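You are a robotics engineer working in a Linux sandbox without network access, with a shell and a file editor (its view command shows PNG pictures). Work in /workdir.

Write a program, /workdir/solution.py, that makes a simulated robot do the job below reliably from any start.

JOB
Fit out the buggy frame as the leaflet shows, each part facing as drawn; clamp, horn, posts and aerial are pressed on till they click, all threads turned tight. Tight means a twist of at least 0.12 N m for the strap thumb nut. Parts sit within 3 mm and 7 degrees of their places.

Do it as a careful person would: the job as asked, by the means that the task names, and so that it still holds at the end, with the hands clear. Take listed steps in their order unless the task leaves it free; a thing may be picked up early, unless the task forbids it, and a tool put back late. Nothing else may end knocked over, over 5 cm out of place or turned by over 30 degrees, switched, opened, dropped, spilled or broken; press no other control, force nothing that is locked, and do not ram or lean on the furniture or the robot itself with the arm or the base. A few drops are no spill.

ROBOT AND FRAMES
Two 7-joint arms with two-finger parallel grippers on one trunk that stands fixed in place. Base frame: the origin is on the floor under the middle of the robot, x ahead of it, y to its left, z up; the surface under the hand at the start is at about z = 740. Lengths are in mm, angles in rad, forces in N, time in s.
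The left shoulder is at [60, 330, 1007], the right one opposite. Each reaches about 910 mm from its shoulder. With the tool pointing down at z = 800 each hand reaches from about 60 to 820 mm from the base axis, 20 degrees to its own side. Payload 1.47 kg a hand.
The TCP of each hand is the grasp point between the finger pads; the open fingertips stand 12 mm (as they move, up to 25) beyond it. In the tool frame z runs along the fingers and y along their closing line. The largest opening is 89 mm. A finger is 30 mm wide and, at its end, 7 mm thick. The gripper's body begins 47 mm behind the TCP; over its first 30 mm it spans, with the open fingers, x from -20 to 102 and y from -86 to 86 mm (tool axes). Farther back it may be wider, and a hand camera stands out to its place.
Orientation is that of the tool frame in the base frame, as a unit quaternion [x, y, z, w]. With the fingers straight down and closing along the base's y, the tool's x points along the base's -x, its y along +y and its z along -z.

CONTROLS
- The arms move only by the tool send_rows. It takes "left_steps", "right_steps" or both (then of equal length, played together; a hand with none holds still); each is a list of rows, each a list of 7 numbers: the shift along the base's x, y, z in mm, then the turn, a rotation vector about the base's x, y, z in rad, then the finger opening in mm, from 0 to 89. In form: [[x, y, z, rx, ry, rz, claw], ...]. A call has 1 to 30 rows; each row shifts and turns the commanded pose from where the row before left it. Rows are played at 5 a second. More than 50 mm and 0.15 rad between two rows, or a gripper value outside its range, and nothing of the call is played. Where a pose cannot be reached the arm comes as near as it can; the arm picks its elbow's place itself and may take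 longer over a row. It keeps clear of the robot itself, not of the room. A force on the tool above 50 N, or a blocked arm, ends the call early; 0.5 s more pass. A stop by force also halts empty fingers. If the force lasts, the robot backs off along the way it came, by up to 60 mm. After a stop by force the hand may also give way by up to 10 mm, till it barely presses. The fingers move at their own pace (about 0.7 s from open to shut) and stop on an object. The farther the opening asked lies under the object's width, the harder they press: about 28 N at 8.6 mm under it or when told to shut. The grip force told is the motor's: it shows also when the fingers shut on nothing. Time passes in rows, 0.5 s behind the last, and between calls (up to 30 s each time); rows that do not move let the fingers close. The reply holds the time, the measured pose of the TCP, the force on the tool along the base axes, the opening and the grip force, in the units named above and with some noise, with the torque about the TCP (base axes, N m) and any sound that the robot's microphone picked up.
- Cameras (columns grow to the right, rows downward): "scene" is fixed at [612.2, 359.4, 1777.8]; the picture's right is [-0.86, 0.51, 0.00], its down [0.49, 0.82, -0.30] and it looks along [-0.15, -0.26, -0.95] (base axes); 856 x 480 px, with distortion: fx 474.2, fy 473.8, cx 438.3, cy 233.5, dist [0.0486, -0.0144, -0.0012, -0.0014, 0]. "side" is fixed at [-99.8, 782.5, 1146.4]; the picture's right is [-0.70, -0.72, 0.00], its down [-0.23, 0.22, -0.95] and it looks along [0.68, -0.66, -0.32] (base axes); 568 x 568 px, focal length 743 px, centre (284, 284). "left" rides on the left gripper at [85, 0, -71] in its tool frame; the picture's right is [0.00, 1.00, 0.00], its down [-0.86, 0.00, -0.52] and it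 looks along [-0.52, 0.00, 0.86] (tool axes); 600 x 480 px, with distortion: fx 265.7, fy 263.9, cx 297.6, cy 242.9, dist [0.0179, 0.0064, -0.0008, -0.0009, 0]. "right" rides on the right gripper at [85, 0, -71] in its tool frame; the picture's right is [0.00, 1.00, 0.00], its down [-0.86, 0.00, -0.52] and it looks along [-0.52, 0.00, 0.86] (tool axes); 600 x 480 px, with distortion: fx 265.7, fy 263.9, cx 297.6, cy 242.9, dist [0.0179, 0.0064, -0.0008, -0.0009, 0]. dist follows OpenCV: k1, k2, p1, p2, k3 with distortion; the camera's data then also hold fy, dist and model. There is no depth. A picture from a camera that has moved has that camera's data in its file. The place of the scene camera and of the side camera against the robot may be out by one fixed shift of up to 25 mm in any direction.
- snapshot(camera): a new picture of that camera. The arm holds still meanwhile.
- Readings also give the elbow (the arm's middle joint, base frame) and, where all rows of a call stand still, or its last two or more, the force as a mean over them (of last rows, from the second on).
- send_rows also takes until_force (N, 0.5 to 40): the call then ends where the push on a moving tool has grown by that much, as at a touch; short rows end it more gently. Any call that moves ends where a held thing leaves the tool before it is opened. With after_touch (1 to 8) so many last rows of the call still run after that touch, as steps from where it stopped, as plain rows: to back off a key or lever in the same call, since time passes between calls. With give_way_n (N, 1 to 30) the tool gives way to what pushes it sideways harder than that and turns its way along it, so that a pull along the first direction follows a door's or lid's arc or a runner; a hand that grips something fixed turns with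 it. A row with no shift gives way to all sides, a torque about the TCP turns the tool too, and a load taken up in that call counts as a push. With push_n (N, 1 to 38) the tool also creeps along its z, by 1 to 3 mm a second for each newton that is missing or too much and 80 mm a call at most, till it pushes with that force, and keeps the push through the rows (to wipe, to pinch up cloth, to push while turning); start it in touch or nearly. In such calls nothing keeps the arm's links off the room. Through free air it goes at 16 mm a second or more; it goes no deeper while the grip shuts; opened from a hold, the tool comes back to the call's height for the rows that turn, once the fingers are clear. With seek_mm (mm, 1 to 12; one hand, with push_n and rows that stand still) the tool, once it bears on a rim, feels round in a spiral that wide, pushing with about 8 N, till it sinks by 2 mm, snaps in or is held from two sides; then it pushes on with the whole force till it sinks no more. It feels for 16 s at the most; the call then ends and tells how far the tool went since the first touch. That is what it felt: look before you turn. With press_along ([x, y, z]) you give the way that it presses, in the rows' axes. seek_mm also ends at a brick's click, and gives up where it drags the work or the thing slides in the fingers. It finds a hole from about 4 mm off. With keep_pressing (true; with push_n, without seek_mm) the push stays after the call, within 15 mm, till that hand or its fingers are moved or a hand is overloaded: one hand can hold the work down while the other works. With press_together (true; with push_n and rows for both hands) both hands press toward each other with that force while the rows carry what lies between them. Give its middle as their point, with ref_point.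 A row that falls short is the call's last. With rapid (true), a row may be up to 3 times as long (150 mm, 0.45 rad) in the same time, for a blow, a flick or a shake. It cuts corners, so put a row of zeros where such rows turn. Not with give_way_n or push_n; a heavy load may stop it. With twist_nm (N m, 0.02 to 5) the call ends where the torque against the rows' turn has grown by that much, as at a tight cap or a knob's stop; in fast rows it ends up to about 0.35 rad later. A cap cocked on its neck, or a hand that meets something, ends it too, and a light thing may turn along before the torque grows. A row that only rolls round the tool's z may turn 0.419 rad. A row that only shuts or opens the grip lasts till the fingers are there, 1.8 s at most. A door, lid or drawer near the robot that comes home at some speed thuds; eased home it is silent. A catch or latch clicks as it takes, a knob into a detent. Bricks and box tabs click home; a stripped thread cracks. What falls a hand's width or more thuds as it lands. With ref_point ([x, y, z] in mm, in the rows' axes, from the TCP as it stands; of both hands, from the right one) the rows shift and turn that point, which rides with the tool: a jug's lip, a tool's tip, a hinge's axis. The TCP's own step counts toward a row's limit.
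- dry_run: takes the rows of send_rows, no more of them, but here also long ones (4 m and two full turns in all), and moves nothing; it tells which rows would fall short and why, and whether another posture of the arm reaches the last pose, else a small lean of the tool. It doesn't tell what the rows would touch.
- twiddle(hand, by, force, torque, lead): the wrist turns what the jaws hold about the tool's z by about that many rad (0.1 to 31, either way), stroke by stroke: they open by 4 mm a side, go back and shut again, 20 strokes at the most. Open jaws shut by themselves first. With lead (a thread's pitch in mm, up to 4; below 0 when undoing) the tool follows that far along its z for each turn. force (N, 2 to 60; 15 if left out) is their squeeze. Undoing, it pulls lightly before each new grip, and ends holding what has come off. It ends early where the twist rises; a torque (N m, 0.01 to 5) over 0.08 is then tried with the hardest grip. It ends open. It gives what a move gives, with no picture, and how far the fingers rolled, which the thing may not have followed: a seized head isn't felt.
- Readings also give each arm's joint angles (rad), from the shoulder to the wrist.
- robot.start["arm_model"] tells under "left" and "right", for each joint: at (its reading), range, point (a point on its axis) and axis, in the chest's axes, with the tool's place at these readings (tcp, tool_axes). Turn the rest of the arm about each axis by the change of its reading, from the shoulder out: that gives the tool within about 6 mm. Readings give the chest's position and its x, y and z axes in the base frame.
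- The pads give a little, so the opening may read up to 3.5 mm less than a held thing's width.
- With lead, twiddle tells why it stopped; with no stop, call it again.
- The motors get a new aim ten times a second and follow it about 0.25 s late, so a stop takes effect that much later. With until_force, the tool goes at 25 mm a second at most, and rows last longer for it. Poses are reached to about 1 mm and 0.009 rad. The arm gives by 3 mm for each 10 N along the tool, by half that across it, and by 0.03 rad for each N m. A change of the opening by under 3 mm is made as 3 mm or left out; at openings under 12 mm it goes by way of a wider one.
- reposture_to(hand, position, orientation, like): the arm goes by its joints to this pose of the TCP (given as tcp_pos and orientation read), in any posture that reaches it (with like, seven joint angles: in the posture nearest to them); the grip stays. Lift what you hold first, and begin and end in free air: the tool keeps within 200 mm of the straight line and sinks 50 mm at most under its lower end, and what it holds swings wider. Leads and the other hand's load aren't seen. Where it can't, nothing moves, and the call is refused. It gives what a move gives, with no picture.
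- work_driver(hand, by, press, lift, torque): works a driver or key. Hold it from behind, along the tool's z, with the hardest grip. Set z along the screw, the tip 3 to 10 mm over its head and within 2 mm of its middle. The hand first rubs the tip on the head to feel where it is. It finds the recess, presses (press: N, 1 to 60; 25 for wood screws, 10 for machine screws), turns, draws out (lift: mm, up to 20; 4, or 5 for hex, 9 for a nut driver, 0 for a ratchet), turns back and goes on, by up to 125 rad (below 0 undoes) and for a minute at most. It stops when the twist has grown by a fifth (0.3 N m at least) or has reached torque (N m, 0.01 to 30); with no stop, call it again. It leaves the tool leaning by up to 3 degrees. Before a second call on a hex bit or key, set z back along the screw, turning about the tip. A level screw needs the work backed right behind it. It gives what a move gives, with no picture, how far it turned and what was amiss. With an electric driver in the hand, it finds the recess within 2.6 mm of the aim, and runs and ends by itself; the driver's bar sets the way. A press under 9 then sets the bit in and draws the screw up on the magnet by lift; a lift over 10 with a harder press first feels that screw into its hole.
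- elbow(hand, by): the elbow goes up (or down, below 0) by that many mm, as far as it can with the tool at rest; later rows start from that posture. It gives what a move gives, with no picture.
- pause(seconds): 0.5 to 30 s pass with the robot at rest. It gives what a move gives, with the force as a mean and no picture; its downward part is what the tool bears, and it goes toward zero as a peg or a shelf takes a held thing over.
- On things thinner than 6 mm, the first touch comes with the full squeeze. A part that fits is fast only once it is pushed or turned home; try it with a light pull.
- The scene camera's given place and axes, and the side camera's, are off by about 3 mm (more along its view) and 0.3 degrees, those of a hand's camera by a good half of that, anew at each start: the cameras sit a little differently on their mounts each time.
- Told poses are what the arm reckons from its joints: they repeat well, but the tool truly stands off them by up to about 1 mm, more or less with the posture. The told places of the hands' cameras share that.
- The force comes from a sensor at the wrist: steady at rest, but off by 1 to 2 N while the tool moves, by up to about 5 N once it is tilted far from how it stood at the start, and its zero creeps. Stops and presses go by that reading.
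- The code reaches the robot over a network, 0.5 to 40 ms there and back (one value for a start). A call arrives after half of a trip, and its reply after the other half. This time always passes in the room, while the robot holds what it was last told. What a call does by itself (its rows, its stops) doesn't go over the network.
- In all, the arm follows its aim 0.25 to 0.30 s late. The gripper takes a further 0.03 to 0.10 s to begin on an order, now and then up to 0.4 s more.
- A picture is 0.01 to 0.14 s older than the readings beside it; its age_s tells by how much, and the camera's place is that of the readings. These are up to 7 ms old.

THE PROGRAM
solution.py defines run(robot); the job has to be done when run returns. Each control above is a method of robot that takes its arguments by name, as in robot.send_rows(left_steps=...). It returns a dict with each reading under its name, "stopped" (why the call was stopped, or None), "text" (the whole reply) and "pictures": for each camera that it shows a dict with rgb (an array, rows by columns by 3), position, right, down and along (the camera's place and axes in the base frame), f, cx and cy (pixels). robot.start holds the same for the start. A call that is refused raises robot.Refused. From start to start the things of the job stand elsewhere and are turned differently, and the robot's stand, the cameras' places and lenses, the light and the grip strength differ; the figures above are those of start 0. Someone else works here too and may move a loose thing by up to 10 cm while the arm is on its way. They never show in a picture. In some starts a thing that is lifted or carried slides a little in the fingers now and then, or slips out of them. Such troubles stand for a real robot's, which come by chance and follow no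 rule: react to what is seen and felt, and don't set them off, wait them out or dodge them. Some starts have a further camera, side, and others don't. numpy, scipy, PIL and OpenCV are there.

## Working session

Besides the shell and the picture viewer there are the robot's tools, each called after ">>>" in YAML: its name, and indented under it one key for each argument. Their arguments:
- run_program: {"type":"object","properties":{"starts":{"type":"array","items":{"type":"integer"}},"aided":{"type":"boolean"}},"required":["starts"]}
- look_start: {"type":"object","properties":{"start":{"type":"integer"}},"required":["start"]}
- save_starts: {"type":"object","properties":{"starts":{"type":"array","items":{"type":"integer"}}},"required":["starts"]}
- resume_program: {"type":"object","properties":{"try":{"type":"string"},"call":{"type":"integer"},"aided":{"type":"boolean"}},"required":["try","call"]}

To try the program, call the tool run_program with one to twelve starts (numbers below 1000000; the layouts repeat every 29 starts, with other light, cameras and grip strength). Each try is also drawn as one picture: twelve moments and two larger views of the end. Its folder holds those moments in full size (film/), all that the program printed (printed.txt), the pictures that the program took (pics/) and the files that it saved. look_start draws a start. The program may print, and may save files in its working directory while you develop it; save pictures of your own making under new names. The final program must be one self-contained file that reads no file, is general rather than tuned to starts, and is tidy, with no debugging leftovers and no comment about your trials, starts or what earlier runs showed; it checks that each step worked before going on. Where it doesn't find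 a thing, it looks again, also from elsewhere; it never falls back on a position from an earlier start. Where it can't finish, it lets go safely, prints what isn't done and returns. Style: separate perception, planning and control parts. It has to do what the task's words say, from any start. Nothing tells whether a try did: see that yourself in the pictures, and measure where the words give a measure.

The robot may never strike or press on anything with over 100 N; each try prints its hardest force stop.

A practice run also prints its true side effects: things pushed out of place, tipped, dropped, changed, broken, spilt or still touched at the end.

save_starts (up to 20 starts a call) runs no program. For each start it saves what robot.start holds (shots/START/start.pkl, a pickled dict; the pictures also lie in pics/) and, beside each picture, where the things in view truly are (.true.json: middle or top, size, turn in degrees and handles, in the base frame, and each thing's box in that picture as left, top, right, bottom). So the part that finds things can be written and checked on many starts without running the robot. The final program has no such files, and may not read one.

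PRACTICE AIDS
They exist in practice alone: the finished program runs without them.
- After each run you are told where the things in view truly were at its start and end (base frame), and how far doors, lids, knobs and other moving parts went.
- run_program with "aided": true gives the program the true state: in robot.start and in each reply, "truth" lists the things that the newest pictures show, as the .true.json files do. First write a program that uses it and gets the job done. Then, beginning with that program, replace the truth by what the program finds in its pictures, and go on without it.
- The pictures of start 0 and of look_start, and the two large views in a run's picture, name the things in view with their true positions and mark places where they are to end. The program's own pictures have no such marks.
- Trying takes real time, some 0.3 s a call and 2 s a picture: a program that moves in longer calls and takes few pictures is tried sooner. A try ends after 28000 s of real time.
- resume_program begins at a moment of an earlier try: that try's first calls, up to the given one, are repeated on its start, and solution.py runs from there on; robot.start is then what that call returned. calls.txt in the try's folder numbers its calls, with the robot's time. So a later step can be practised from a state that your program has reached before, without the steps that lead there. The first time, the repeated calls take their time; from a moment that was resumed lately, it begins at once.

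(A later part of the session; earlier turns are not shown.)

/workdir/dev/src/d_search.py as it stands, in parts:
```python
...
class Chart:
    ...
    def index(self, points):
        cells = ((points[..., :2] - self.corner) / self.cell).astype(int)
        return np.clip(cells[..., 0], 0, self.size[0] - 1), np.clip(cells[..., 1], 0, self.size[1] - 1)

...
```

```bash
cd /workdir; cut -c1-230 runs/027_start100/log.txt | sed -n 1,200p
```

```text
#0 #1 #2 #3 #4 #5 #6 #7 #8 #9 #10 #11 missing []
<<stateS call 30 clock 58.1 real 58 cpu 24>>
#12 lying 0.80/0 -0.4 -0.4 -0.1 | 0.0 0.0 0.4; TRUE [-0.9  1.2  0.4] tilt 0/0 yaw 137.0/136
== servo: left w20.0 last True square True cost 1.2 t=96.6 [0, 0] grip 20.0 False
#13 firm 0.79/115 0.1 0.1 -0.0 | -0.0 0.3 -0.0; slid 0.77/118 0.2 0.1 -0.1 | -0.0 0.3 -0.1; TRUE [-1.   1.2  0.1] tilt 0/0 yaw 136.0/136
#14 frame 0.82/392 -0.5 0.1 0.2 | -0.0 -0.1 -0.1; firm 0.78/86 -0.0 -0.1 -0.0 | 0.1 -0.1 -0.0; slid 0.76/87 0.2 -0.1 -0.6 | 0.2 -0.6 0.1; TRUE [ 0.1 -1.4 -0.2] tilt 1/0 yaw -90.0/-90
#15 frame 0.73/360 0.1 -0.1 0.0 | 0.0 0.0 -0.0; firm 0.74/97 0.2 -0.0 -0.1 | 0.2 0.4 -0.0; slid 0.74/98 0.6 -0.0 -0.4 | 0.1 0.6 0.0; TRUE [-0.2 -1.1  0.3] tilt 1/0 yaw -90.0/-90
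down [ 0.4 -0.3 -2.3] [0.4, 0.0, 0.5]
#16 frame 0.70/533 0.1 -0.1 0.2 | -0.0 -0.0 0.0; seated 0.49/0 0.2 0.3 -0.0 | -0.0 0.0 -0.1; TRUE [-0.3 -0.7  0.4] tilt 0/0 yaw -90.0/-90
#17 seated 0.55/0 0.8 -0.2 -0.0 | -0.0 -0.0 -1.9; TRUE [-0.9 -0.2  0.4] tilt 0/0 yaw -90.0/-92
<<state0 call 50 clock 119.0 real 97 cpu 27>>
#18 lying 0.85/0 0.3 -0.0 -0.1 | 0.0 -0.0 -0.5; TRUE [-0.2 -0.2  0.1] tilt 0/0 yaw 10.0/10
== receiver: left w30.0 last True square True cost 1.2 t=122.7 [0, 0] grip 30.0 False
#19 firm 0.70/132 -0.7 -0.0 0.1 | -0.0 -2.6 0.0; slid 0.77/132 -3.6 0.2 3.7 | -0.1 1.0 0.0; TRUE [-1.6 -0.4 -0.2] tilt 0/2 yaw 10.0/-170
#20 frame 0.80/492 0.1 -0.0 0.1 | 0.0 -0.1 -0.1; firm 0.66/141 0.4 -0.4 0.0 | -0.1 2.3 -0.1; slid 0.79/116 -1.2 0.0 1.6 | -0.0 1.6 0.0; TRUE [-0.8 -0.6 -0.4] tilt 2/2 yaw 90.0/-90
#21 frame 0.72/470 -0.1 0.1 0.0 | 0.0 0.0 0.0; firm 0.54/137 0.0 0.3 0.0 | -0.0 0.2 -0.1; slid 0.62/130 -1.1 0.3 1.2 | -0.2 -0.3 -0.1; TRUE [ 0.3 -0.5  0.3] tilt 0/1 yaw 90.0/-90
down [ 0.5 -0.6  0.3] [0.0, 0.0, 0.7]
#22 frame 0.77/621 0.2 -0.1 0.1 | 0.0 -0.0 0.1; seated 0.65/0 0.1 -0.3 -0.1 | -0.0 0.0 -0.3; TRUE [-0.4 -0.1  0. ] tilt 0/0 yaw 90.0/-90
<<state1 call 66 clock 140.9 real 113 cpu 28>>
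#23 lying 0.72/0 -1.0 1.0 -0.1 | 0.0 -0.0 -0.7; TRUE [ 0.8 -0.7 -0.4] tilt 0/0 yaw -35.0/145
== controller: left w32.0 last True square True cost 1.3 t=143.7 [0, 0] grip 32.1 False
#24 firm 0.76/343 -0.0 0.1 0.1 | 0.2 0.6 -0.1; slid 0.75/317 -0.5 0.1 0.7 | 0.6 1.5 0.1; TRUE [ 1.  -0.2  0.3] tilt 0/0 yaw -36.0/-36
#25 frame 0.85/557 -0.4 -0.0 0.1 | 0.0 0.1 -0.0; firm 0.70/304 0.1 -0.0 0.1 | 0.2 -0.1 0.2; slid 0.67/301 -0.5 -0.1 0.7 | 0.3 -0.8 0.2; TRUE [-0.2 -0.8  1.2] tilt 1/1 yaw -90.0/-90
#26 frame 0.75/539 0.3 -0.0 -0.1 | -0.0 -0.0 -0.0; firm 0.69/294 0.0 -0.0 0.1 | 0.3 0.3 0.0; slid 0.68/294 -0.3 -0.0 0.5 | 0.2 0.0 0.1; TRUE [-0.4 -1.   0.4] tilt 1/1 yaw -90.0/-90
down [0.6 0.2 4.1] [-0.1, 0.2, -0.3]
ease 7.3 -0.3 [567.9  17.8 775.9]
ease 2.3 -0.3 [566.2  18.6 776. ]
sought [-1.   1.3 -0.6]
#27 frame 0.80/704 -0.3 -0.1 -0.1 | -0.0 -0.0 0.3; seated 0.65/0 -0.5 0.4 -0.1 | -0.0 -0.0 -0.2; TRUE [-0.3  0.3 -0.2] tilt 0/0 yaw -90.0/-90
<<state2 call 86 clock 180.9 real 152 cpu 30>>
#28 lying 0.66/0 0.3 -0.2 -0.1 | 0.0 -0.0 0.2; TRUE [-0.7  0.1  0.1] tilt 0/90 yaw -169.0/10
== motor: left w36.0 last True square True cost 1.4 t=184.4 [0, 0] grip 35.6 False
#29 firm 0.49/124 -0.6 -0.0 0.0 | -0.0 -1.1 0.0; slid 0.59/133 -1.5 -0.0 1.4 | -0.0 -0.1 -0.0; TRUE [-1.1  0.6  0.2] tilt 0/91 yaw -170.0/-169
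#30 frame 0.87/642 -0.1 0.4 -0.1 | 0.0 -0.0 0.0; firm 0.57/110 0.0 -0.2 0.1 | -0.0 0.1 0.4; slid 0.65/119 -0.8 0.1 1.3 | -0.1 1.0 -0.1; TRUE [-0.2 -1.3 -0.5] tilt 1/90 yaw -90.0/-91
#31 frame 0.83/607 -0.1 -0.2 -0.0 | 0.0 -0.0 -0.0; firm 0.45/130 0.7 0.2 0.0 | -0.0 1.4 -0.5; slid 0.67/133 -0.8 0.2 1.2 | -0.0 0.7 -0.4; TRUE [ 0.4 -1.4  1. ] tilt 1/89 yaw -89.0/-89

!! motor: the motor slid in the fingers (call 97)
#32 frame 0.86/644 -0.1 -0.1 0.0 | -0.0 -0.0 0.1; firm 0.63/122 0.1 0.1 0.0 | -0.0 0.2 -0.2; slid 0.66/122 0.0 0.1 0.1 | -0.1 0.2 -0.2; TRUE [ 0.4 -1.6  1.4] tilt 0/90 yaw -89.0/-89
#33 frame 0.79/609 -0.0 0.2 0.0 | -0.0 0.0 -0.0; firm 0.65/130 -0.1 -0.1 -0.0 | -0.0 -0.2 0.1; slid 0.62/130 0.0 -0.1 -0.1 | 0.0 -0.2 0.1; TRUE [ 0.1 -1.4  1. ] tilt 1/90 yaw -90.0/-90
down [ 0.   0.4 -0.8] [-0.1, 0.0, 0.4]
#34 frame 0.85/766 -0.0 0.0 0.1 | 0.0 0.1 -0.0; seated 0.78/0 -3.0 -0.8 -0.0 | -0.0 0.0 0.1; TRUE [-0.2 -0.3  0.4] tilt 11/90 yaw -90.0/90
#35 seated 0.76/0 -2.8 -0.9 -0.1 | -0.0 0.0 0.0; TRUE [-0.5 -0.2  0.4] tilt 11/90 yaw -90.0/90

!! motor: the motor is not home (call 109)
#36 #37 studied 0.74/0 -0.1 0.2 -0.1 | -0.0 -0.0 -0.0; TRUE [-0.4 -0.4  0.5] tilt 11/90 yaw -90.0/90
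#38 lying 0.79/0 -0.0 0.0 0.0 | -0.0 -0.0 0.1; TRUE [-0.3 -0.4  0.5] tilt 11/90 yaw -90.0/90
== motor: left w36.0 last True square True cost 1.1 t=214.6 [0, 0] grip 35.1 False
#39 firm 0.56/106 -0.5 0.0 0.0 | -0.0 -0.9 -0.0; slid 0.88/93 -1.1 0.0 1.0 | -0.0 -0.2 -0.0; TRUE [ 0.  -1.2  1.4] tilt 11/90 yaw -90.0/-90

!! motor: the motor slid in the fingers (call 120)
#40 frame 0.87/645 -0.1 -0.2 0.0 | -0.0 -0.0 0.1; firm 0.85/94 0.0 0.0 -0.0 | -0.0 0.0 -0.0; slid 0.87/92 0.1 0.0 -0.0 | -0.0 0.0 -0.0; TRUE [-0.1 -1.4  1.1] tilt 11/90 yaw -90.0/-89
#41 frame 0.85/594 0.1 -0.1 -0.1 | 0.0 -0.0 -0.0; firm 0.91/96 -0.1 0.0 -0.0 | -0.0 -0.2 0.0; slid 0.90/96 0.0 -0.0 -0.1 | -0.0 -0.1 0.1; TRUE [-0.2 -1.7  1.6] tilt 11/90 yaw -90.0/-90
down [-0.1  0.5  6.2] [0.1, 0.3, -1.4]
ease 5.2 -1.4 [567.3  68.5 778.6]
ease 2.5 -1.4 [566.5  68.9 778.7]
ease 1.3 -1.4 [565.9  69.8 778.9]
sought [-2.2  1.2 -1.2]
#42 frame 0.86/727 0.7 0.1 -0.0 | 0.0 0.0 0.3; seated 0.81/0 -2.1 0.1 -0.1 | -0.0 -0.0 0.1; TRUE [ 0.2 -0.1  0.5] tilt 11/90 yaw -89.0/91
<<state3 call 135 clock 252.0 real 216 cpu 33>>
#43 lying 0.78/0 -0.2 -0.1 -0.0 | 0.0 0.0 0.1; TRUE [ 0.4  0.5 -0.5] tilt 0/0 yaw -8.0/172
== pack: left w46.0 last True square True cost 1.4 t=255.7 [0, 0] grip 45.9 False
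#44 firm 0.77/470 -0.0 -0.1 0.1 | -0.1 -0.1 0.0; slid 0.78/471 -0.1 -0.1 0.2 | -0.2 -0.2 0.0; TRUE [0.7 0.7 0.1] tilt 0/0 yaw -9.0/-9
#45 frame 0.64/304 0.0 -0.3 0.7 | 0.0 -0.1 -0.0; firm 0.87/417 -0.0 0.1 0.1 | 0.0 0.0 0.1; slid 0.91/428 -0.1 0.0 0.4 | -0.1 -0.2 0.0; TRUE [-0.2 -0.5  0.6] tilt 0/0 yaw -89.0/-89
#46 frame 0.67/329 0.2 0.0 -0.0 | 0.0 -0.0 -0.0; firm 0.72/415 0.0 0.0 0.0 | -0.0 -0.0 0.1; slid 0.71/417 -0.1 0.1 0.2 | 0.1 -0.1 0.0; TRUE [-0.4 -0.4  0.8] tilt 0/0 yaw -89.0/-90
down [ 0.2 -0.1  4.3] [-0.2, 0.3, -2.9]
ease 7.6 -2.9 [493.1   3.7 776.6]
sought [-1.3  0.7 -1.5]
#47 frame 0.80/511 -0.4 0.1 -0.3 | -0.1 0.1 0.2; seated 0.67/0 -0.5 0.4 0.1 | 0.1 0.0 -0.1; TRUE [ 0.  -0.  -0.5] tilt 0/0 yaw -89.0/-89
<<state4 call 154 clock 293.6 real 264 cpu 35>>
#48 lying 0.78/0 -1.0 0.4 -0.0 | -0.0 0.0 -0.0; TRUE [0.3 0.2 0.6] tilt 90/90 yaw 168.0/-110
== horn: left w31.6 last False square True cost 12.1 t=299.6 [0, 67] grip 32.1 False
#49 firm 0.62/99 -0.8 0.1 0.0 | -0.0 0.6 0.1; slid 0.72/98 -1.6 -0.0 2.1 | 0.2 -5.3 -0.0; TRUE [-0.2  1.5  0.1] tilt 90/89 yaw 169.0/-110
#50 firm 0.62/99 -0.2 0.0 0.0 | -0.0 0.5 0.1; slid 0.72/103 -0.9 -0.2 2.0 | 0.1 -4.9 -0.4; TRUE [0.4 0.1 1.6] tilt 24/23 yaw 62.0/60
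put True [-0.7 -0.4 -0.7]
#51 #52 rests 0.78 [0.13 0.37 0.92] TRUE [ 0.2  0.6 -0.5] tilt 23/23 yaw 59.0/61
#53 lying 0.77/0 -0.3 -0.1 -0.0 | 0.0 0.0 -1.3; TRUE [ 0.5  0.7 -0.5] tilt 23/23 yaw 59.0/60
== horn: left w13.6 last True square True cost 3.7 t=333.2 [23, 0] grip 14.0 False
#54 firm 0.64/81 -0.7 0.5 -0.0 | 0.2 0.7 -0.6; slid 0.72/82 0.5 0.2 -1.6 | 0.2 2.2 -1.3; TRUE [ 0.2 -0.3 -0. ] tilt 22/24 yaw 61.0/60
#55 frame 0.46/511 -0.6 -0.2 -0.1 | 0.0 -0.0 0.1; firm 0.53/77 -0.2 -0.0 -0.0 | 0.1 0.4 -1.0; slid 0.52/79 1.3 -0.1 1.0 | 0.7 -14.7 -0.5; TRUE [ 0.6  0.4 -0.1] tilt 2/0 yaw -87.0/-88
#56 frame 0.43/499 0.1 0.1 -0.0 | 0.0 -0.0 -0.0; firm 0.47/76 0.0 -0.2 -0.0 | 0.0 -0.5 -0.4; slid 0.62/79 2.0 -0.2 -2.0 | -0.1 0.4 -0.2; TRUE [0.5 0.8 0.8] tilt 2/0 yaw -88.0/-89
down [-0.3 -0.5  2.5] [-0.3, 0.1, 0.5]
#57 frame 0.58/558 -0.2 -0.1 -0.2 | -0.1 -0.0 -0.0; seated 0.63/0 -0.4 0.9 0.0 | -0.0 -0.0 -1.2; TRUE [-0.   0.1  0.1] tilt 6/0 yaw -91.0/-90
on crown [ 1.  -0.9  1. ]
press [-1.2, 1.3, 3.7] heard: snap / stopped in row 21 (left hand): the force on the tool changed by as much as was asked; the commanded pose now lies on the row's line, as far along as the tool got
ease 3.7 0.9 [574.8 -80.6 820.6]
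pressed True [ 3.5 -3.1  0.8]
#58 frame 0.59/565 0.1 -0.0 0.2 | 0.0 0.0 0.1; TRUE [0.5 0.  1.4] tilt 0/0 yaw -91.0/-89
<<state5 call 197 clock 366.5 real 324 cpu 40>>
#59 lying 0.65/0 -1.1 1.0 0.2 | 0.0 -0.0 0.0; TRUE [ 1.1 -0.4  0.1] tilt 90/90 yaw -18.0/-18
== clamp: left w59.6 last True square True cost 8.9 t=369.7 [40, 50] grip 59.9 False
#60 firm 0.59/119 -0.2 0.1 0.0 | 0.0 0.8 -0.4; slid 0.61/103 -0.1 0.1 0.4 | 0.1 2.3 -0.4; TRUE [1.5 0.2 0.2] tilt 90/89 yaw 121.0/-17
#61 frame 0.69/466 0.7 0.3 -0.2 | 0.1 -0.0 -0.1; firm 0.54/124 -0.2 -0.1 0.1 | -0.2 -0.6 0.3; slid 0.59/115 -0.0 -0.1 0.8 | -0.2 1.7 0.2; TRUE [-0.3  0.   1.9] tilt 1/1 yaw 91.0/-89
#62 frame 0.63/443 -0.2 -0.2 0.0 | -0.0 0.0 -0.0; firm 0.47/123 -0.1 0.0 0.0 | -0.0 -0.0 -0.0; slid 0.93/61 0.0 0.0 0.4 | -0.0 1.2 -0.0; TRUE [-0.4  0.6  1.4] tilt 0/1 yaw 91.0/-89

!! clamp: the clamp slid in the fingers (call 208)
#63 frame 0.67/464 0.2 -0.0 -0.0 | -0.0 0.0 0.1; firm 0.78/89 0.1 -0.0 0.1 | -0.0 0.3 0.0; slid 0.79/62 0.0 -0.0 0.0 | -0.1 -0.0 -0.0; TRUE [-0.3  0.7  1.9] tilt 2/0 yaw 91.0/-89
#64 frame 0.68/428 0.0 -0.1 0.0 | -0.0 0.0 -0.1; firm 0.86/65 -0.1 0.0 0.0 | -0.0 -0.1 -0.0; slid 0.92/61 -0.1 0.0 0.1 | -0.0 0.1 -0.0; TRUE [-0.5  0.4  0.9] tilt 2/0 yaw 91.0/-89
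down [-0.  -0.8  0.2] [0.5, -1.0, 1.1]
#65 frame 0.68/458 -0.2 -0.1 0.0 | -0.0 0.0 -0.1; seated 0.47/0 0.1 0.2 -0.0 | -0.0 0.0 0.2; TRUE [-0.3  0.8  1.3] tilt 0/0 yaw 91.0/-89
#66 seated 0.62/0 0.1 0.6 0.0 | -0.0 0.0 0.1; TRUE [-0.3  0.4  1.3] tilt 0/0 yaw 91.0/-89
on crown [-0.2 -0.2  1.9]
press [-1.9, 0.9, 3.4] heard: snap / stopped in row 18 (left hand): the force on the tool changed by as much as was asked; the commanded pose now lies on the row's line, as far along as the tool got
ease 3.4 0.8 [571.8  69.8 814.6]
pressed True [ 4.9 -1.9  0.9]
#67 frame 0.70/479 3.9 -0.7 0.1 | 0.1 0.1 -0.5; TRUE [-0.1 -0.3  0.4] tilt 0/0 yaw 90.0/-90
<<state6 call 228 clock 408.4 real 363 cpu 42>>
#68 lying 0.82/0 -0.5 0.0 -0.1 | -0.0 -0.0 -0.2; TRUE [ 0.4 -0.4  0.2] tilt 0/0 yaw -95.0/-95
== buffer: left w40.8 last True square True cost 2.7 t=412.6 [0, 0] grip 40.8 False
#69 firm 0.70/210 0.7 -0.1 0.1 | 0.0 -0.0 0.1; slid 0.70/210 0.7 -0.1 0.1 | -0.0 -0.1 0.0; TRUE [0.3 0.  0.5] tilt 0/0 yaw -95.0/-95
#70 frame 0.72/411 -0.5 -0.2 0.1 | -0.0 0.0 -0.1; firm 0.86/175 0.1 0.0 0.1 | -0.1 -0.0 -0.1; slid 0.86/176 -0.0 0.1 0.2 | -0.1 -0.1 -0.1; TRUE [0.4 0.6 0.4] tilt 0/0 yaw -90.0/-90
#71 frame 0.58/367 0.0 0.1 0.0 | 0.0 -0.0 0.0; firm 0.75/197 -0.0 0.0 0.0 | -0.1 -0.1 0.0; slid 0.76/196 -0.1 0.0 0.1 | -0.1 -0.1 0.0; TRUE [-0.1 -0.2  0.1] tilt 1/0 yaw -90.0/-90
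down [-0.  -0.3  0.1] [-0.2, 0.1, 0.7]
#72 frame 0.56/447 -0.2 0.1 -0.2 | -0.0 -0.0 0.0; seated 0.78/0 0.1 -0.4 0.0 | 0.0 -0.0 -0.1; TRUE [ 0.4 -0.3  0.5] tilt 0/0 yaw -90.0/-90
<<state7 call 245 clock 436.0 real 385 cpu 43>>
#73 lying 0.90/0 -0.5 1.2 0.0 | 0.0 0.0 -0.1; TRUE [-0.6 -0.6  0.2] tilt 0/0 yaw -90.0/90
== strap: left w7.2 last True square True cost 1.5 t=439.6 [0, 0] grip 8.1 False
#74 firm 0.85/181 0.2 0.0 0.0 | -0.0 0.0 0.0; slid 0.85/181 0.2 -0.0 0.1 | -0.1 -0.0 0.0; TRUE [-0.  -0.5  0.4] tilt 0/0 yaw -90.0/90
#75 frame 0.79/407 0.3 0.4 0.2 | -0.0 0.0 -0.1; firm 0.87/183 0.1 -0.0 -0.2 | 0.0 0.1 0.0; slid 0.87/181 0.0 -0.0 -0.6 | 0.0 0.4 0.0; TRUE [ 0.4 -0.7  0.6] tilt 0/0 yaw -90.0/90
#76 frame 0.79/362 0.1 -0.4 -0.0 | -0.0 0.0 -0.1; firm 0.86/183 -0.0 0.0 -0.1 | 0.0 0.1 0.0; slid 0.87/181 -0.0 0.0 -0.5 | -0.0 0.3 -0.0; TRUE [ 0.2 -0.5 -0.4] tilt 1/1 yaw -90.0/90
down [ 0.2 -0.6  0.1] [-0.3, 0.1, 0.8]
#77 frame 0.81/438 -0.4 0.1 0.0 | 0.0 0.0 0.1; seated 0.85/0 0.4 -0.5 0.0 | -0.0 0.0 -0.3; TRUE [ 0.6 -0.6 -0.4] tilt 0/0 yaw -90.0/-90
<<state8 call 261 clock 456.9 real 403 cpu 45>>
#78 lying 0.86/0 -1.3 -0.0 0.0 | -0.0 0.0 0.1; TRUE [1.  0.5 0.3] tilt 0/0 yaw 127.0/127
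== brace: right w7.0 last True square True cost 2.1 t=464.7 [0, 0] grip 8.1 False
#79 firm 0.56/108 -1.8 -0.2 0.0 | -0.1 0.8 0.1; slid 0.60/109 -2.4 -0.3 1.2 | -0.0 -0.0 -0.1; TRUE [2.2 2.  0.2] tilt 0/1 yaw 127.0/127
#80 frame 0.68/362 0.6 -0.7 -0.0 | 0.0 -0.1 -0.1; firm 0.84/107 1.8 0.1 -0.1 | -0.1 -1.5 -0.0; slid 0.83/103 2.1 0.1 -0.8 | -0.3 -1.2 -0.0; TRUE [-0.1  0.9  0. ] tilt 1/1 yaw -90.0/-90
#81 frame 0.65/333 -0.0 -0.3 -0.0 | -0.0 -0.0 0.0; firm 0.87/107 0.0 0.0 -0.1 | -0.1 -0.1 -0.0; slid 0.86/107 0.3 0.0 -0.7 | -0.1 0.2 -0.0; TRUE [-1.1  0.4  0.3] tilt 0/0 yaw -90.0/-90
down [0.8 0.  1. ] [-0.2, 0.0, 0.8]
#82 frame 0.77/350 0.5 0.2 0.0 | -0.0 -0.0 0.2; seated 0.85/0 0.7 -0.4 0.2 | 0.0 -0.0 -0.2; TRUE [-1.3  0.8  0.5] tilt 0/0 yaw -90.0/-90
<<state9 call 278 clock 484.5 real 424 cpu 46>>
#83 lying 0.92/0 0.5 1.3 -0.0 | -0.0 0.0 -0.2; TRUE [-0.2 -0.   0.2] tilt 0/0 yaw 138.0/-0
== nut: right w21.8 last True square True cost 1.8 t=487.6 [0, 0] grip 21.3 False
#84 firm 0.95/55 -0.1 -0.0 0.0 | -0.0 2.5 0.0; slid 0.94/54 -0.7 -0.0 0.8 | -0.0 1.3 0.0; TRUE [-0.4  0.3  0.3] tilt 0/2 yaw 139.0/179
#85 frame 0.77/349 -0.5 0.7 -0.1 | 0.0 0.1 -0.0; firm 0.98/55 -0.0 -0.0 0.0 | 0.0 0.1 -0.0; slid 0.98/55 -0.4 -0.0 0.4 | -0.0 -0.6 -0.0; TRUE [-0.4 -0.1 -0.4] tilt 2/0 yaw -100.0/-59
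#86 frame 0.71/317 -0.2 -0.1 -0.0 | -0.0 0.0 -0.0; firm 0.94/53 -0.0 0.0 0.0 | 0.0 -0.0 -0.0; slid 0.94/53 -0.2 -0.0 0.2 | 0.1 -0.4 -0.0; TRUE [-0.2  0.2  0.2] tilt 2/0 yaw -100.0/-60
down [-0.  -0.4  5.7] [0.4, 0.4, -0.2]
twiddled [-1.3 -0.8 28.4] fingers rolled: 16.93 / strokes: 6
#87 frame 0.60/236 -1.3 0.1 0.4 | -0.0 -0.1 -0.4; twiddled [-1.   0.4 25.5] fingers rolled: 18.85 / strokes: 7
#88 frame 0.61/225 -2.6 2.4 0.2 | 0.0 -0.1 -0.8; twiddled [ 0.4 -0.6 27.8] fingers rolled: 1.868 / strokes: 3 / stopped: the twist at the wrist rose to the torque asked for
#89 frame 0.66/439 -1.0 -0.0 -0.3 | -0.0 0.1 -0.1; TRUE [ 0.5 -0.5  0.2] tilt 0/0 yaw -111.0/-91
<<state10 call 304 clock 662.5 real 657 cpu 47>>
#90 lying 0.83/0 -0.1 1.0 0.0 | -0.0 -0.0 0.4; TRUE [0.2 0.5 0.2] tilt 0/0 yaw -85.0/0
== nut: right w21.8 last True square True cost 1.8 t=665.4 [0, 0] grip 21.3 False
#91 firm 0.98/54 -0.5 0.0 0.0 | -0.0 1.5 -0.0; slid 0.98/54 -0.6 0.0 0.1 | -0.0 1.5 -0.0; TRUE [0.2 0.2 0. ] tilt 0/2 yaw -85.0/-15
#92 frame 0.81/449 0.6 0.3 -0.1 | 0.0 0.2 0.1; firm 0.93/54 0.1 -0.0 -0.0 | 0.0 -0.3 -0.0; slid 0.93/54 0.1 -0.0 0.0 | 0.1 -0.4 -0.0; TRUE [-0.3 -0.2  0.4] tilt 2/0 yaw -161.0/-91
#93 frame 0.72/392 0.1 -0.1 0.0 | 0.0 0.0 -0.1; firm 0.96/54 -0.1 -0.0 -0.0 | 0.0 -0.4 -0.0; slid 0.95/55 -0.0 -0.0 -0.1 | 0.1 -0.3 -0.0; TRUE [-0.6  0.3  0.2] tilt 1/0 yaw -161.0/-91
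down [-0.6 -0.4  5.6] [-0.2, -0.2, 0.2]
twiddled [-0.9 -0.5 30.3] fingers rolled: 16.581 / strokes: 6
#94 frame 0.60/390 -0.8 -0.3 0.2 | -0.1 -0.1 0.2; twiddled [-0.8 -2.1 25.9] fingers rolled: 18.85 / strokes: 7
#95 frame 0.48/327 1.3 -2.6 0.2 | -0.1 -0.1 0.1; twiddled [ 0.  -0.1 27.7] fingers rolled: 2.304 / strokes: 3 / stopped: the twist at the wrist rose to the torque asked for
#96 frame 0.70/471 -0.4 0.1 -0.0 | 0.1 -0.0 0.1; TRUE [-0.3  0.1  0.1] tilt 0/0 yaw -172.0/-91
<<state11 call 327 clock 834.5 real 885 cpu 48>>
#97 lying 0.91/0 0.1 -0.1 0.0 | 0.0 -0.0 0.2; TRUE [ 1.   0.7 -0. ] tilt 0/0 yaw -87.0/93
== tall stay: right w5.0 last True square True cost 0.4 t=838.0 [0, 0] grip 4.9 False
#98 firm 0.96/53 0.2 -0.1 -0.0 | 0.1 0.6 0.0; slid 0.96/54 0.8 -0.1 -0.7 | 0.1 1.2 0.0; TRUE [ 0.5  0.2 -0.4] tilt 0/1 yaw -87.0/-87
#99 frame 0.57/412 -0.2 1.0 0.3 | -0.1 0.0 0.0; firm 1.00/52 0.1 0.1 -0.0 | -0.1 0.2 -0.1; slid 0.96/54 0.6 0.1 -0.6 | -0.0 0.7 -0.1; TRUE [-0.  -0.2 -0.4] tilt 0/0 yaw -91.0/-90
#100 frame 0.56/392 0.3 -0.0 -0.0 | 0.0 0.0 0.0; firm 1.00/52 0.0 -0.0 -0.0 | 0.1 0.0 -0.0; slid 0.96/54 0.5 -0.0 -0.6 | 0.1 0.5 -0.0; TRUE [0.1 0.5 0.1] tilt 1/0 yaw -91.0/-91
down [ 0.6 -0.2  0.5] [-0.4, -0.1, 0.5]
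#101 frame 0.58/436 -0.1 -0.1 0.2 | -0.1 -0.0 -0.1; seated 0.88/0 1.0 -0.1 0.0 | 0.0 -0.0 0.1; TRUE [-0.8  0.2 -0.2] tilt 0/0 yaw -91.0/-91
<<state12 call 343 clock 856.7 real 904 cpu 49>>
#102 lying 0.94/0 0.3 -0.4 0.0 | 0.0 -0.0 0.1; TRUE [0.6 0.9 0. ] tilt 0/0 yaw -87.0/93
== short stay: right w5.0 last True square True cost -0.1 t=860.3 [0, 0] grip 4.9 False
#103 firm 0.91/53 0.2 0.0 0.0 | 0.1 0.5 -0.0; slid 0.92/52 0.0 -0.0 0.3 | 0.1 0.4 0.0; TRUE [0.6 0.5 0. ] tilt 1/1 yaw -87.0/93
#104 frame 0.70/383 -0.5 -1.0 -0.7 | -0.1 0.0 -0.3; firm 1.00/52 0.1 0.0 -0.0 | -0.2 -0.1 -0.0; slid 0.98/54 0.7 0.1 -0.7 | -0.2 0.5 -0.1; TRUE [0.3 0.5 0.1] tilt 1/0 yaw 89.0/-91
#105 frame 0.64/397 0.0 0.1 -0.0 | -0.0 -0.0 -0.1; firm 1.00/52 0.3 0.0 -0.0 | 0.1 0.6 -0.0; slid 0.93/56 0.3 0.0 -2.1 | 0.0 -1.6 -0.1; TRUE [-0.1  0.6  0.1] tilt 0/1 yaw 89.0/-91
#106 frame 0.61/406 -0.1 -0.1 -0.0 | -0.0 0.0 -0.0; firm 1.00/52 -0.5 0.0 -0.0 | -0.1 -1.2 0.0; slid 0.96/54 0.4 0.0 -1.1 | -0.1 -0.3 0.0; TRUE [-0.4 -0.  -0.2] tilt 1/1 yaw 89.0/-91
#107 frame 0.68/402 0.0 -0.0 -0.0 | -0.0 0.0 0.0; firm 1.00/52 0.3 0.0 -0.0 | 0.0 0.7 -0.1; slid 0.88/59 0.4 0.1 -2.5 | -0.0 -2.0 -0.1; TRUE [-0.7  0.5  0.2] tilt 0/1 yaw 89.0/-91
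down [ 0.7  0.2 -0.7] [-0.4, -0.3, 0.3]
#108 frame 0.72/388 0.7 0.1 -0.1 | -0.0 -0.0 0.2; seated 0.94/0 0.4 0.0 0.0 | 0.0 0.0 -0.4; TRUE [-0.3  1.  -0.6] tilt 0/0 yaw 89.0/-91
<<state13 call 363 clock 882.9 real 926 cpu 51>>
#109 lying 0.78/0 0.8 1.2 -0.0 | 0.0 -0.0 -0.4; TRUE [-0.5  0.1  0.3] tilt 0/0 yaw -87.0/-1
== post: right w6.9 last True square True cost -0.2 t=885.9 [0, 0] grip 6.8 False
#110 firm 0.93/28 0.0 -0.0 -0.0 | 0.1 0.1 0.0; slid 0.93/28 0.0 -0.0 -0.0 | 0.1 0.1 0.0; TRUE [-0.8  0.5  0. ] tilt 0/0 yaw -88.0/164
#111 frame 0.50/219 0.3 -0.5 -0.3 | -0.0 0.0 0.3; firm 0.92/25 0.0 -0.0 0.0 | -0.1 0.0 0.0; slid 0.96/23 -0.4 -0.0 0.4 | -0.0 0.4 0.0; TRUE [0.1 1.1 0.5] tilt 1/1 yaw -163.0/89
#112 frame 0.49/200 -0.1 0.1 -0.0 | -0.0 -0.0 -0.0; firm 0.93/29 0.0 0.0 0.0 | -0.0 -0.0 0.0; slid 0.96/28 -0.4 0.0 0.4 | -0.0 0.4 0.0; TRUE [ 0.6  0.6 -0.4] tilt 1/1 yaw -163.0/89
down [-0.3  0.1  2.1] [-0.8, -0.4, 0.2]
press [-4.1, -1.4, 4.3] heard: snap / stopped in row 18 (right hand): the force on the tool changed by as much as was asked; the commanded pose now lies on the row's line, as far along as the tool got
ease 4.3 0.2 [ 560.8 -181.5  811.4]
#113 frame 0.64/225 3.7 1.2 -0.3 | -0.0 0.0 0.5; TRUE [0.1 0.  0.6] tilt 0/0 yaw -164.0/-90
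<<state14 call 382 clock 908.1 real 954 cpu 52>>
#114 lying 0.81/0 -0.0 -0.7 -0.0 | -0.0 -0.0 -0.5; TRUE [0.9 0.3 0.3] tilt 0/0 yaw -87.0/-0
== post: right w6.9 last True square True cost 0.1 t=911.2 [0, 0] grip 6.8 False
#115 firm 0.93/29 0.1 -0.0 0.0 | 0.2 0.1 0.0; slid 0.96/28 -0.4 -0.0 0.5 | 0.2 0.6 0.0; TRUE [0.6 0.5 0.4] tilt 0/0 yaw -88.0/30
#116 frame 0.58/212 -0.5 0.2 -0.1 | -0.0 0.0 -0.2; firm 0.88/25 -0.0 0.0 0.0 | -0.1 -0.0 -0.0; slid 0.85/26 -0.4 -0.0 0.4 | -0.1 0.4 -0.0; TRUE [0.1 0.5 0.3] tilt 0/0 yaw -27.0/90
#117 frame 0.47/192 0.2 -0.2 0.0 | 0.0 -0.0 -0.1; firm 0.89/27 0.0 0.0 0.0 | 0.0 0.0 -0.0; slid 0.92/26 -0.3 0.0 0.3 | 0.0 0.3 -0.0; TRUE [0.1 0.7 0.3] tilt 1/1 yaw -27.0/90
#118 frame 0.51/197 -0.3 -0.1 0.0 | -0.0 0.0 0.0; firm 0.89/27 -0.0 -0.0 0.0 | 0.0 0.0 -0.0; slid 0.96/27 -0.4 -0.0 0.4 | -0.0 0.4 0.0; TRUE [-0.   1.4  0.4] tilt 0/0 yaw -28.0/89
down [ 0.3 -0.4  2.2] [-0.6, -0.3, 0.3]
press [-2.8, -1.0, 2.4] heard: snap / stopped in row 18 (right hand): the force on the tool changed by as much as was asked; the commanded pose now lies on the row's line, as far along as the tool got
#119 frame 0.63/221 3.3 1.4 0.1 | -0.0 0.0 1.0; TRUE [ 0.3 -0.3  0.6] tilt 0/1 yaw -28.0/-89
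<<state15 call 401 clock 933.4 real 981 cpu 53>>
#120 lying 0.84/0 0.2 0.9 0.0 | -0.1 -0.0 -0.4; 
== aerial: right w3.0 last True square True cost 4.4 t=936.2 [20, 19] grip 3.2 False
#121 firm 0.64/129 0.5 -0.3 -0.0 | 0.1 -0.2 -0.0; slid 0.62/138 3.8 0.1 -1.6 | 0.0 -4.1 0.1; 
#122 frame 0.66/400 -0.2 0.5 -0.1 | 0.0 0.0 0.6; firm 0.57/126 2.2 0.1 0.0 | 0.2 -4.2 0.2; slid 0.57/127 2.1 0.1 0.2 | 0.2 -4.2 0.2; 
#123 frame 0.66/415 0.2 0.2 0.0 | 0.0 0.0 -0.0; firm 0.56/129 0.2 0.1 -0.0 | -0.1 0.0 -0.0; slid 0.58/131 0.2 0.1 -0.1 | -0.1 0.0 -0.0; 
#124 frame 0.68/408 -0.2 -0.1 0.0 | 0.0 0.0 0.0; firm 0.59/128 -0.1 -0.0 -0.0 | 0.0 -0.0 0.0; slid 0.59/128 0.0 -0.0 -0.2 | 0.1 -0.0 -0.0; 
#125 frame 0.67/412 0.0 0.1 0.0 | 0.0 0.0 0.0; firm 0.56/129 0.1 0.0 -0.0 | -0.0 0.1 -0.0; slid 0.57/130 0.5 0.0 -0.7 | -0.0 0.2 0.0; 
down [ 0.2 -0.   2.4] [-0.9, 0.0, 0.5]
press [-3.8, -1.1, 3.1] heard: snap / stopped in row 22 (right hand): the force on the tool changed by as much as was asked; the commanded pose now lies on the row's line, as far along as the tool got
ease 3.1 0.5 [602.1 -66.7 793.5]
```

View /workdir/runs/027_start100/film.png

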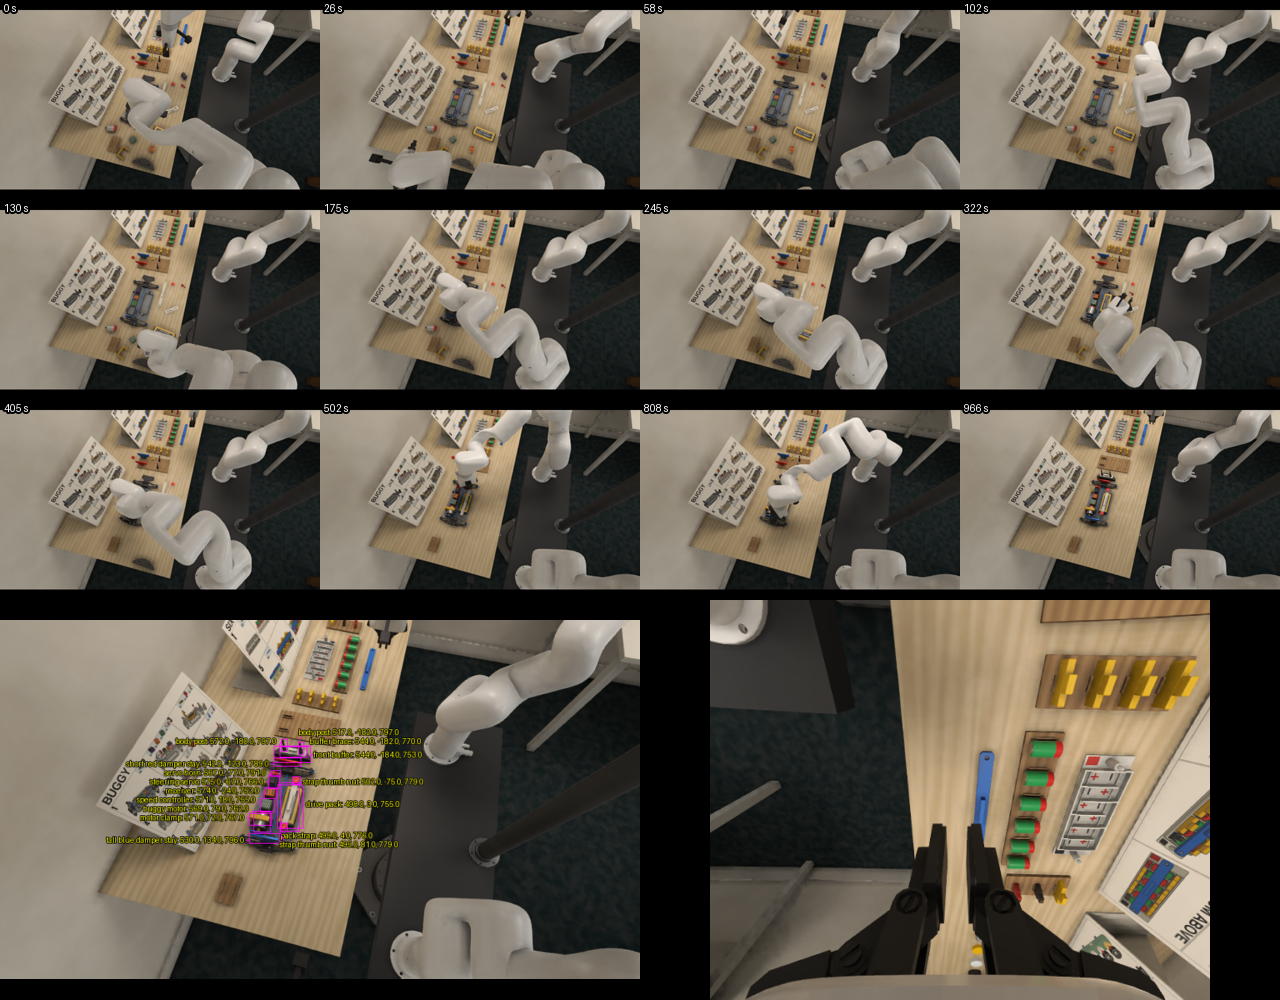

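```bash
cd /workdir; cat > dev/lg.sh <<'EOF'
# lg.sh RUN from to : the log between two steps, short
f=$(ls -d /workdir/runs/*start$1 | tail -1)/log.txt
awk -v a="<<state$2 " -v b="<<state$3 " 'index($0,a){p=1} p{print} index($0,b){exit}' $f | grep -v '^ease\|^$' | sed -E 's/ \/ stopped in row.*as was asked.*//; s/slid [^;]*; //; s/ \| [^;]*;/;/g; s/\/0 / /' | cut -c1-${W:-200}
EOF
bash dev/lg.sh 101 S 3; bash dev/lg.sh 101 13 15;  grep -h -B3 -A1 "TRUE buggy motor" runs/01[4-8]*/log.txt | cut -c1-220
```

```text
<<stateS call 30 clock 54.0 real 57 cpu 25>>
#12 lying 0.58 0.4 0.6 -0.1; TRUE [ 0.4 -0.4  0.4] tilt 0/0 yaw 16.0/16
== servo: right w20.0 last True square True cost 0.2 t=80.7 [0, 0] grip 19.9 False
#13 firm 0.57/129 -1.0 -0.2 -0.0; TRUE [ 0.9 -0.3  0.2] tilt 0/1 yaw 16.0/16
#14 frame 0.74/414 0.1 0.2 0.4; firm 0.66/88 0.2 0.1 -0.0; TRUE [-0.7 -0.8 -0.1] tilt 1/1 yaw -90.0/-90
#15 frame 0.64/333 -0.3 0.2 0.1; firm 0.58/102 0.0 -0.0 -0.1; TRUE [ 0.  -1.2 -0.4] tilt 1 yaw -90.0/-90
down [ 0.7 -0.4  0.7] [0.4, -0.4, 0.5]
#16 frame 0.65/530 0.4 -0.0 0.2; seated 0.00 0.0 0.0 0.0; TRUE [-0.3 -0.7  0.4] tilt 0/0 yaw -90.0/-90
#17 seated 0.00 0.0 0.0 0.0; TRUE [-0.3 -0.7  0.4] tilt 0/0 yaw -90.0/-90
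!! servo: the servo is not where it was (call 48)
#18 #19 #20 hunted servo [518. -67. 766.] 0.78
#21 #22 studied 0.51 -0.9 -0.3 -0.0; TRUE [-0.7 -0.9  0.2] tilt 0/0 yaw -90.0/-91
#23 #24 studied 0.51 0.6 -0.4 -0.0; TRUE [-1.2 -0.5  0.2] tilt 0/0 yaw -90.0/-91
#25 lying 0.39 -0.7 0.4 0.0; TRUE [-0.5 -0.9  0.2] tilt 0/0 yaw -90.0/-90
== servo: right w20.0 last True square True cost 0.2 t=125.8 [0, 0] grip 19.9 False
#26 firm 0.49/97 0.0 -0.2 0.0; TRUE [-0.3 -1.4  0.7] tilt 0/1 yaw -90.0/-90
#27 frame 0.72/400 -0.2 -0.1 -0.0; firm 0.39/87 0.1 -0.1 -0.0; TRUE [-0.3 -1.2  0.1] tilt 1 yaw -90.0/-90
#28 frame 0.67/338 -0.1 -0.0 0.0; firm 0.39/99 -0.1 -0.1 -0.0; TRUE [-0.5 -1.5  0.5] tilt 1 yaw -90.0/-90
down [0.3 0.4 0.4] [0.3, 0.0, 0.2]
#29 frame 0.67/529 0.0 0.0 0.2; seated 0.00 0.0 0.0 0.0; TRUE [-0.1 -0.5  0.3] tilt 0/0 yaw -90.0/-90
#30 seated 0.00 0.0 0.0 0.0; TRUE [-0.1 -0.5  0.3] tilt 0/0 yaw -90.0/-90
!! servo: the servo is not where it was (call 81)
#31 #32 hunted servo [515. -70. 772.] 0.55
#33 #34 studied 0.55 1.1 2.9 -7.2; TRUE [-0.4 -0.8  0.9] tilt 0/3 yaw -90.0/-91
#35 #36 studied 0.44 -0.7 -0.3 -0.1; TRUE [ 0.4 -0.5  0.9] tilt 0/3 yaw -90.0/-91
#37 lying 0.60 0.3 -1.3 0.0; TRUE [0.  0.8 0.9] tilt 0/3 yaw -90.0/-92
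== servo: left w20.0 last True square True cost 0.8 t=171.7 [3, 0] grip 19.9 False
#38 firm 0.64/112 0.2 -0.1 -0.0; TRUE [-0.   1.2  1.3] tilt 2/2 yaw -92.0/-92
#39 frame 0.63/829 -0.3 -0.5 -0.3; firm 0.62/108 0.5 -0.1 -0.0; TRUE [-0.7  0.7  0.7] tilt 1/1 yaw -90.0/-90
#40 frame 0.63/788 0.1 0.2 -0.1; firm 0.58/100 0.3 0.1 -0.0; TRUE [-0.4  1.   1.5] tilt 1/1 yaw -90.0/-91
down [ 0.6 -0.5 -0.3] [0.5, -0.1, 0.6]
#41 frame 0.69/875 -0.1 0.0 -0.3; seated 0.58 0.5 -0.6 -0.0; TRUE [-1.3  0.2  1. ] tilt 0/0 yaw -90.0/-91
<<state0 call 111 clock 187.4 real 160 cpu 39>>
#42 lying 0.83 0.4 0.7 -0.1; TRUE [-0.5 -0.6  0.1] tilt 0/0 yaw -63.0/117
== receiver: left w30.0 last True square True cost 2.0 t=192.8 [0, 0] missed by [ 0.1 -0.8  8.7]
!! receiver: the fingers missed the receiver (call 116)
#43 hunted receiver [254.  88. 749.] 0.87
#44 #45 studied 0.84 0.0 -0.1 -0.1; TRUE [-0.8 -0.9  0. ] tilt 0/180 yaw -64.0/51
!! receiver: there is no way to take the receiver to its seat (call 122)
#46 hunted receiver [254.  87. 749.] 0.9
#47 #48 studied 0.83 -0.4 0.6 -0.0; TRUE [-0.8 -0.9  0. ] tilt 0/180 yaw -64.0/34
!! receiver: there is no way to take the receiver to its seat (call 128)
#49 hunted receiver [254.  88. 749.] 0.91
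#50 #51 studied 0.83 0.1 0.0 -0.1; TRUE [-0.8 -0.8  0. ] tilt 0/180 yaw -64.0/34
!! receiver: there is no way to take the receiver to its seat (call 134)
#52 #53 #54 #55 hunted receiver [273.  92. 765.] 0.66
#56 #57 studied 0.82 -19.3 -5.2 -15.6; TRUE [-0.7 -0.3  0. ] tilt 0/180 yaw -64.0/-96
!! receiver: there is no way to take the receiver to its seat (call 147)
#58 #59 #60 #61 #62 hunted receiver [255.  86. 749.] 0.73
#63 #64 studied 0.83 -0.8 1.5 -0.1; TRUE [-0.9 -0.7  0. ] tilt 0/180 yaw -64.0/39
!! receiver: there is no way to take the receiver to its seat (call 161)
#65 #66 #67 #68 #69 #70 hunted receiver [252.  91. 753.] 0.68
#71 #72 studied 0.82 -2.2 3.4 3.6; TRUE [-0.9 -0.5  0.1] tilt 0/0 yaw -64.0/116
#73 lying 0.82 -0.2 -0.8 -0.0; TRUE [-0.7  0.3  0.1] tilt 0/0 yaw -64.0/116
== receiver: left w30.0 last True square True cost 1.1 t=333.5 [0, 0] grip 30.0 False
#74 firm 0.85/132 -1.0 -0.0 0.1; TRUE [-1.1  0.9  0.3] tilt 0/2 yaw -64.0/-64
#75 frame 0.62/727 -0.0 -0.2 0.3; firm 0.67/137 -0.0 -0.1 0.1; TRUE [-0.6  1.2  2. ] tilt 2/3 yaw -90.0/-90
!! receiver: the receiver slid in the fingers (call 192)
#76 frame 0.82/476 -0.1 1.2 -0.1; firm 0.88/126 0.1 0.0 0.0; TRUE [-0.2 -3.1  2.7] tilt 1/1 yaw 89.0/89
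#77 frame 0.72/472 -0.2 -0.0 0.0; firm 0.80/119 0.0 -0.0 -0.0; TRUE [-0. -3.  3.] tilt 1 yaw 89.0/89
down [0.8 0.7 3.5] [0.5, -0.5, 0.9]
sought [-0.   1.5 -2.1]
#78 frame 0.77/622 -0.0 -0.2 0.1; seated 0.67 0.2 -0.4 -0.1; TRUE [-1.  -0.7  0.5] tilt 0/0 yaw 89.0/-91
<<state1 call 204 clock 363.2 real 305 cpu 74>>
#79 lying 0.67 0.4 0.3 -0.1; TRUE [-0.9 -1.5 -0.4] tilt 0/0 yaw -6.0/-6
== controller: left w34.0 last True square True cost 3.6 t=367.4 [0, 0] grip 33.9 False
#80 firm 0.92/109 -0.1 0.0 0.0; TRUE [-0.5 -0.9 -0.3] tilt 0/1 yaw -6.0/-6
#81 frame 0.71/783 0.3 -0.1 0.0; firm 0.57/112 -0.0 -0.1 -0.0; TRUE [-1.9 -0.8  0.1] tilt 1/1 yaw -90.0/-90
#82 frame 0.70/741 -0.4 -0.2 -0.0; firm 0.65/108 -0.1 0.0 0.0; TRUE [-1.9 -1.2  0.5] tilt 0/1 yaw -90.0/-91
down [ 0.3  0.1 -0.1] [0.6, -0.8, 1.5]
#83 frame 0.81/784 -0.6 0.0 -0.1; seated 0.49 -0.6 0.1 -0.0; TRUE [-0.8 -0.8 -0. ] tilt 0/0 yaw -91.0/-91
#84 seated 0.58 -0.7 0.2 -0.1; TRUE [-0.8 -0.9  0. ] tilt 0/0 yaw -91.0/-91
<<state2 call 223 clock 389.4 real 327 cpu 77>>
#85 lying 0.44 -0.7 -0.0 -0.1; TRUE [-0.1 -0.9  0.1] tilt 0/90 yaw 178.0/-2
== motor: left w36.0 last True square True cost 1.5 t=393.8 [0, 0] grip 35.5 False
#86 firm 0.58/127 0.0 -0.0 0.0; TRUE [ 0.2 -0.4 -0.7] tilt 0/92 yaw 178.0/-2
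#87 frame 0.71/345 -0.5 -0.4 -0.2; firm 0.64/119 -0.1 0.0 0.0; TRUE [-0.2 -0.4 -0.3] tilt 2/90 yaw -91.0/90
#88 frame 0.74/302 0.2 -0.2 0.0; firm 0.72/115 -0.0 -0.0 0.0; TRUE [-0.3  0.2  0.1] tilt 2/90 yaw -90.0/90
down [ 0.4 -0.1  5.5] [0.4, -0.3, -1.3]
sought [-2.9 -1.  -0.3]
#89 frame 0.76/501 1.4 1.0 0.2; seated 0.58 -1.5 -1.9 -0.1; TRUE [-0.2 -0.8  0.3] tilt 8/90 yaw -90.0/90
<<state3 call 243 clock 431.7 real 366 cpu 78>>
<<state13 call 492 clock 1120.7 real 1129 cpu 103>>
#160 lying 0.82 -0.1 0.1 -0.0; TRUE [ 0.6 -0.2  0.3] tilt 0/0 yaw -91.0/-0
== post: right w6.9 last True square True cost -0.2 t=1122.9 [0, 0] grip 6.6 False
#161 firm 0.91/32 -0.5 0.0 -0.0; TRUE [ 0.4 -0.2 -0.1] tilt 0/1 yaw -91.0/180
#162 frame 0.57/432 0.0 -0.3 0.3; firm 0.90/29 0.0 0.0 0.0; TRUE [ 0.8  0.7 -0.1] tilt 1 yaw -78.0/-168
#163 frame 0.50/404 -0.1 -0.2 -0.0; firm 0.90/31 -0.0 -0.0 0.0; TRUE [0.9 0.8 0.1] tilt 1 yaw -78.0/-168
down [0.3 0.  2.9] [-0.3, 0.2, 0.6]
press [-3.7, -0.7, 6.0] stopped in row 16 (right hand): the force on the tool changed by as much as was asked; the commanded pose now lies on the row's line, as far along as the tool got
press [-4.0, -0.5, 6.5] stopped in row 17 (right hand): the force on the tool changed by as much as was asked; the commanded pose now lies on the row's line, as far along as the tool got
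!! post: the post is not home (call 511)
#164 #165 studied 0.71 -2.0 -0.6 -0.0; TRUE [ 0.4 -0.2  1.2] tilt 0/1 yaw -73.0/-165
#166 lying 0.48 -0.4 0.7 -0.0; TRUE [ 0.7 -0.9  1.2] tilt 0/1 yaw -73.0/-166
== post: right w6.9 last True square True cost -0.1 t=1154.2 [1, 0] grip 6.6 False
#167 firm 0.19/16 -0.4 0.1 -0.0; TRUE [-0.2 -0.9  1. ] tilt 0/1 yaw -73.0/119
#168 frame 0.79/335 5.0 1.2 -0.0; firm 0.90/30 -0.8 0.0 -0.0; TRUE [-1.8  0.   1.1] tilt 0/1 yaw 165.0/-3
#169 frame 0.71/297 0.1 0.1 -0.0; firm 0.88/33 0.0 -0.0 0.0; TRUE [-1.6 -0.4  1.1] tilt 1 yaw 166.0/-2
down [ 0.9 -0.4  2.4] [0.2, 0.3, 0.7]
press [0.3, 0.1, 0.9] heard: snap
#170 frame 0.77/401 -0.3 -0.1 -0.1; TRUE [-0.8 -0.7  1.6] tilt 0 yaw 167.0/-92
<<state14 call 533 clock 1179.6 real 1195 cpu 106>>
#171 lying 0.82 -0.2 -0.5 -0.0; TRUE [-0.3 -0.1  0.3] tilt 0/0 yaw -91.0/-0
== post: right w6.9 last True square True cost -0.2 t=1182.4 [0, 0] grip 6.6 False
#172 firm 0.94/31 -0.8 0.0 -0.0; TRUE [-1.   0.1  0.8] tilt 0/1 yaw -91.0/-16
#173 frame 0.67/361 -0.3 -0.1 0.2; firm 0.91/22 -0.0 -0.0 0.0; TRUE [1.  0.2 0.1] tilt 1/1 yaw 118.0/-167
#174 frame 0.61/300 -0.1 -0.3 -0.0; firm 0.90/31 0.0 -0.0 0.0; TRUE [1.5 0.4 0.7] tilt 1 yaw 118.0/-167
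down [-0.1 -0.4  5.6] [0.1, 0.3, -0.1]
press [-1.2, 0.4, -0.7] heard: snap
#175 frame 0.65/395 -0.1 0.2 -0.0; TRUE [ 0.6 -0.3  1.1] tilt 0 yaw 118.0/-92
<<state15 call 552 clock 1205.5 real 1221 cpu 107>>
```

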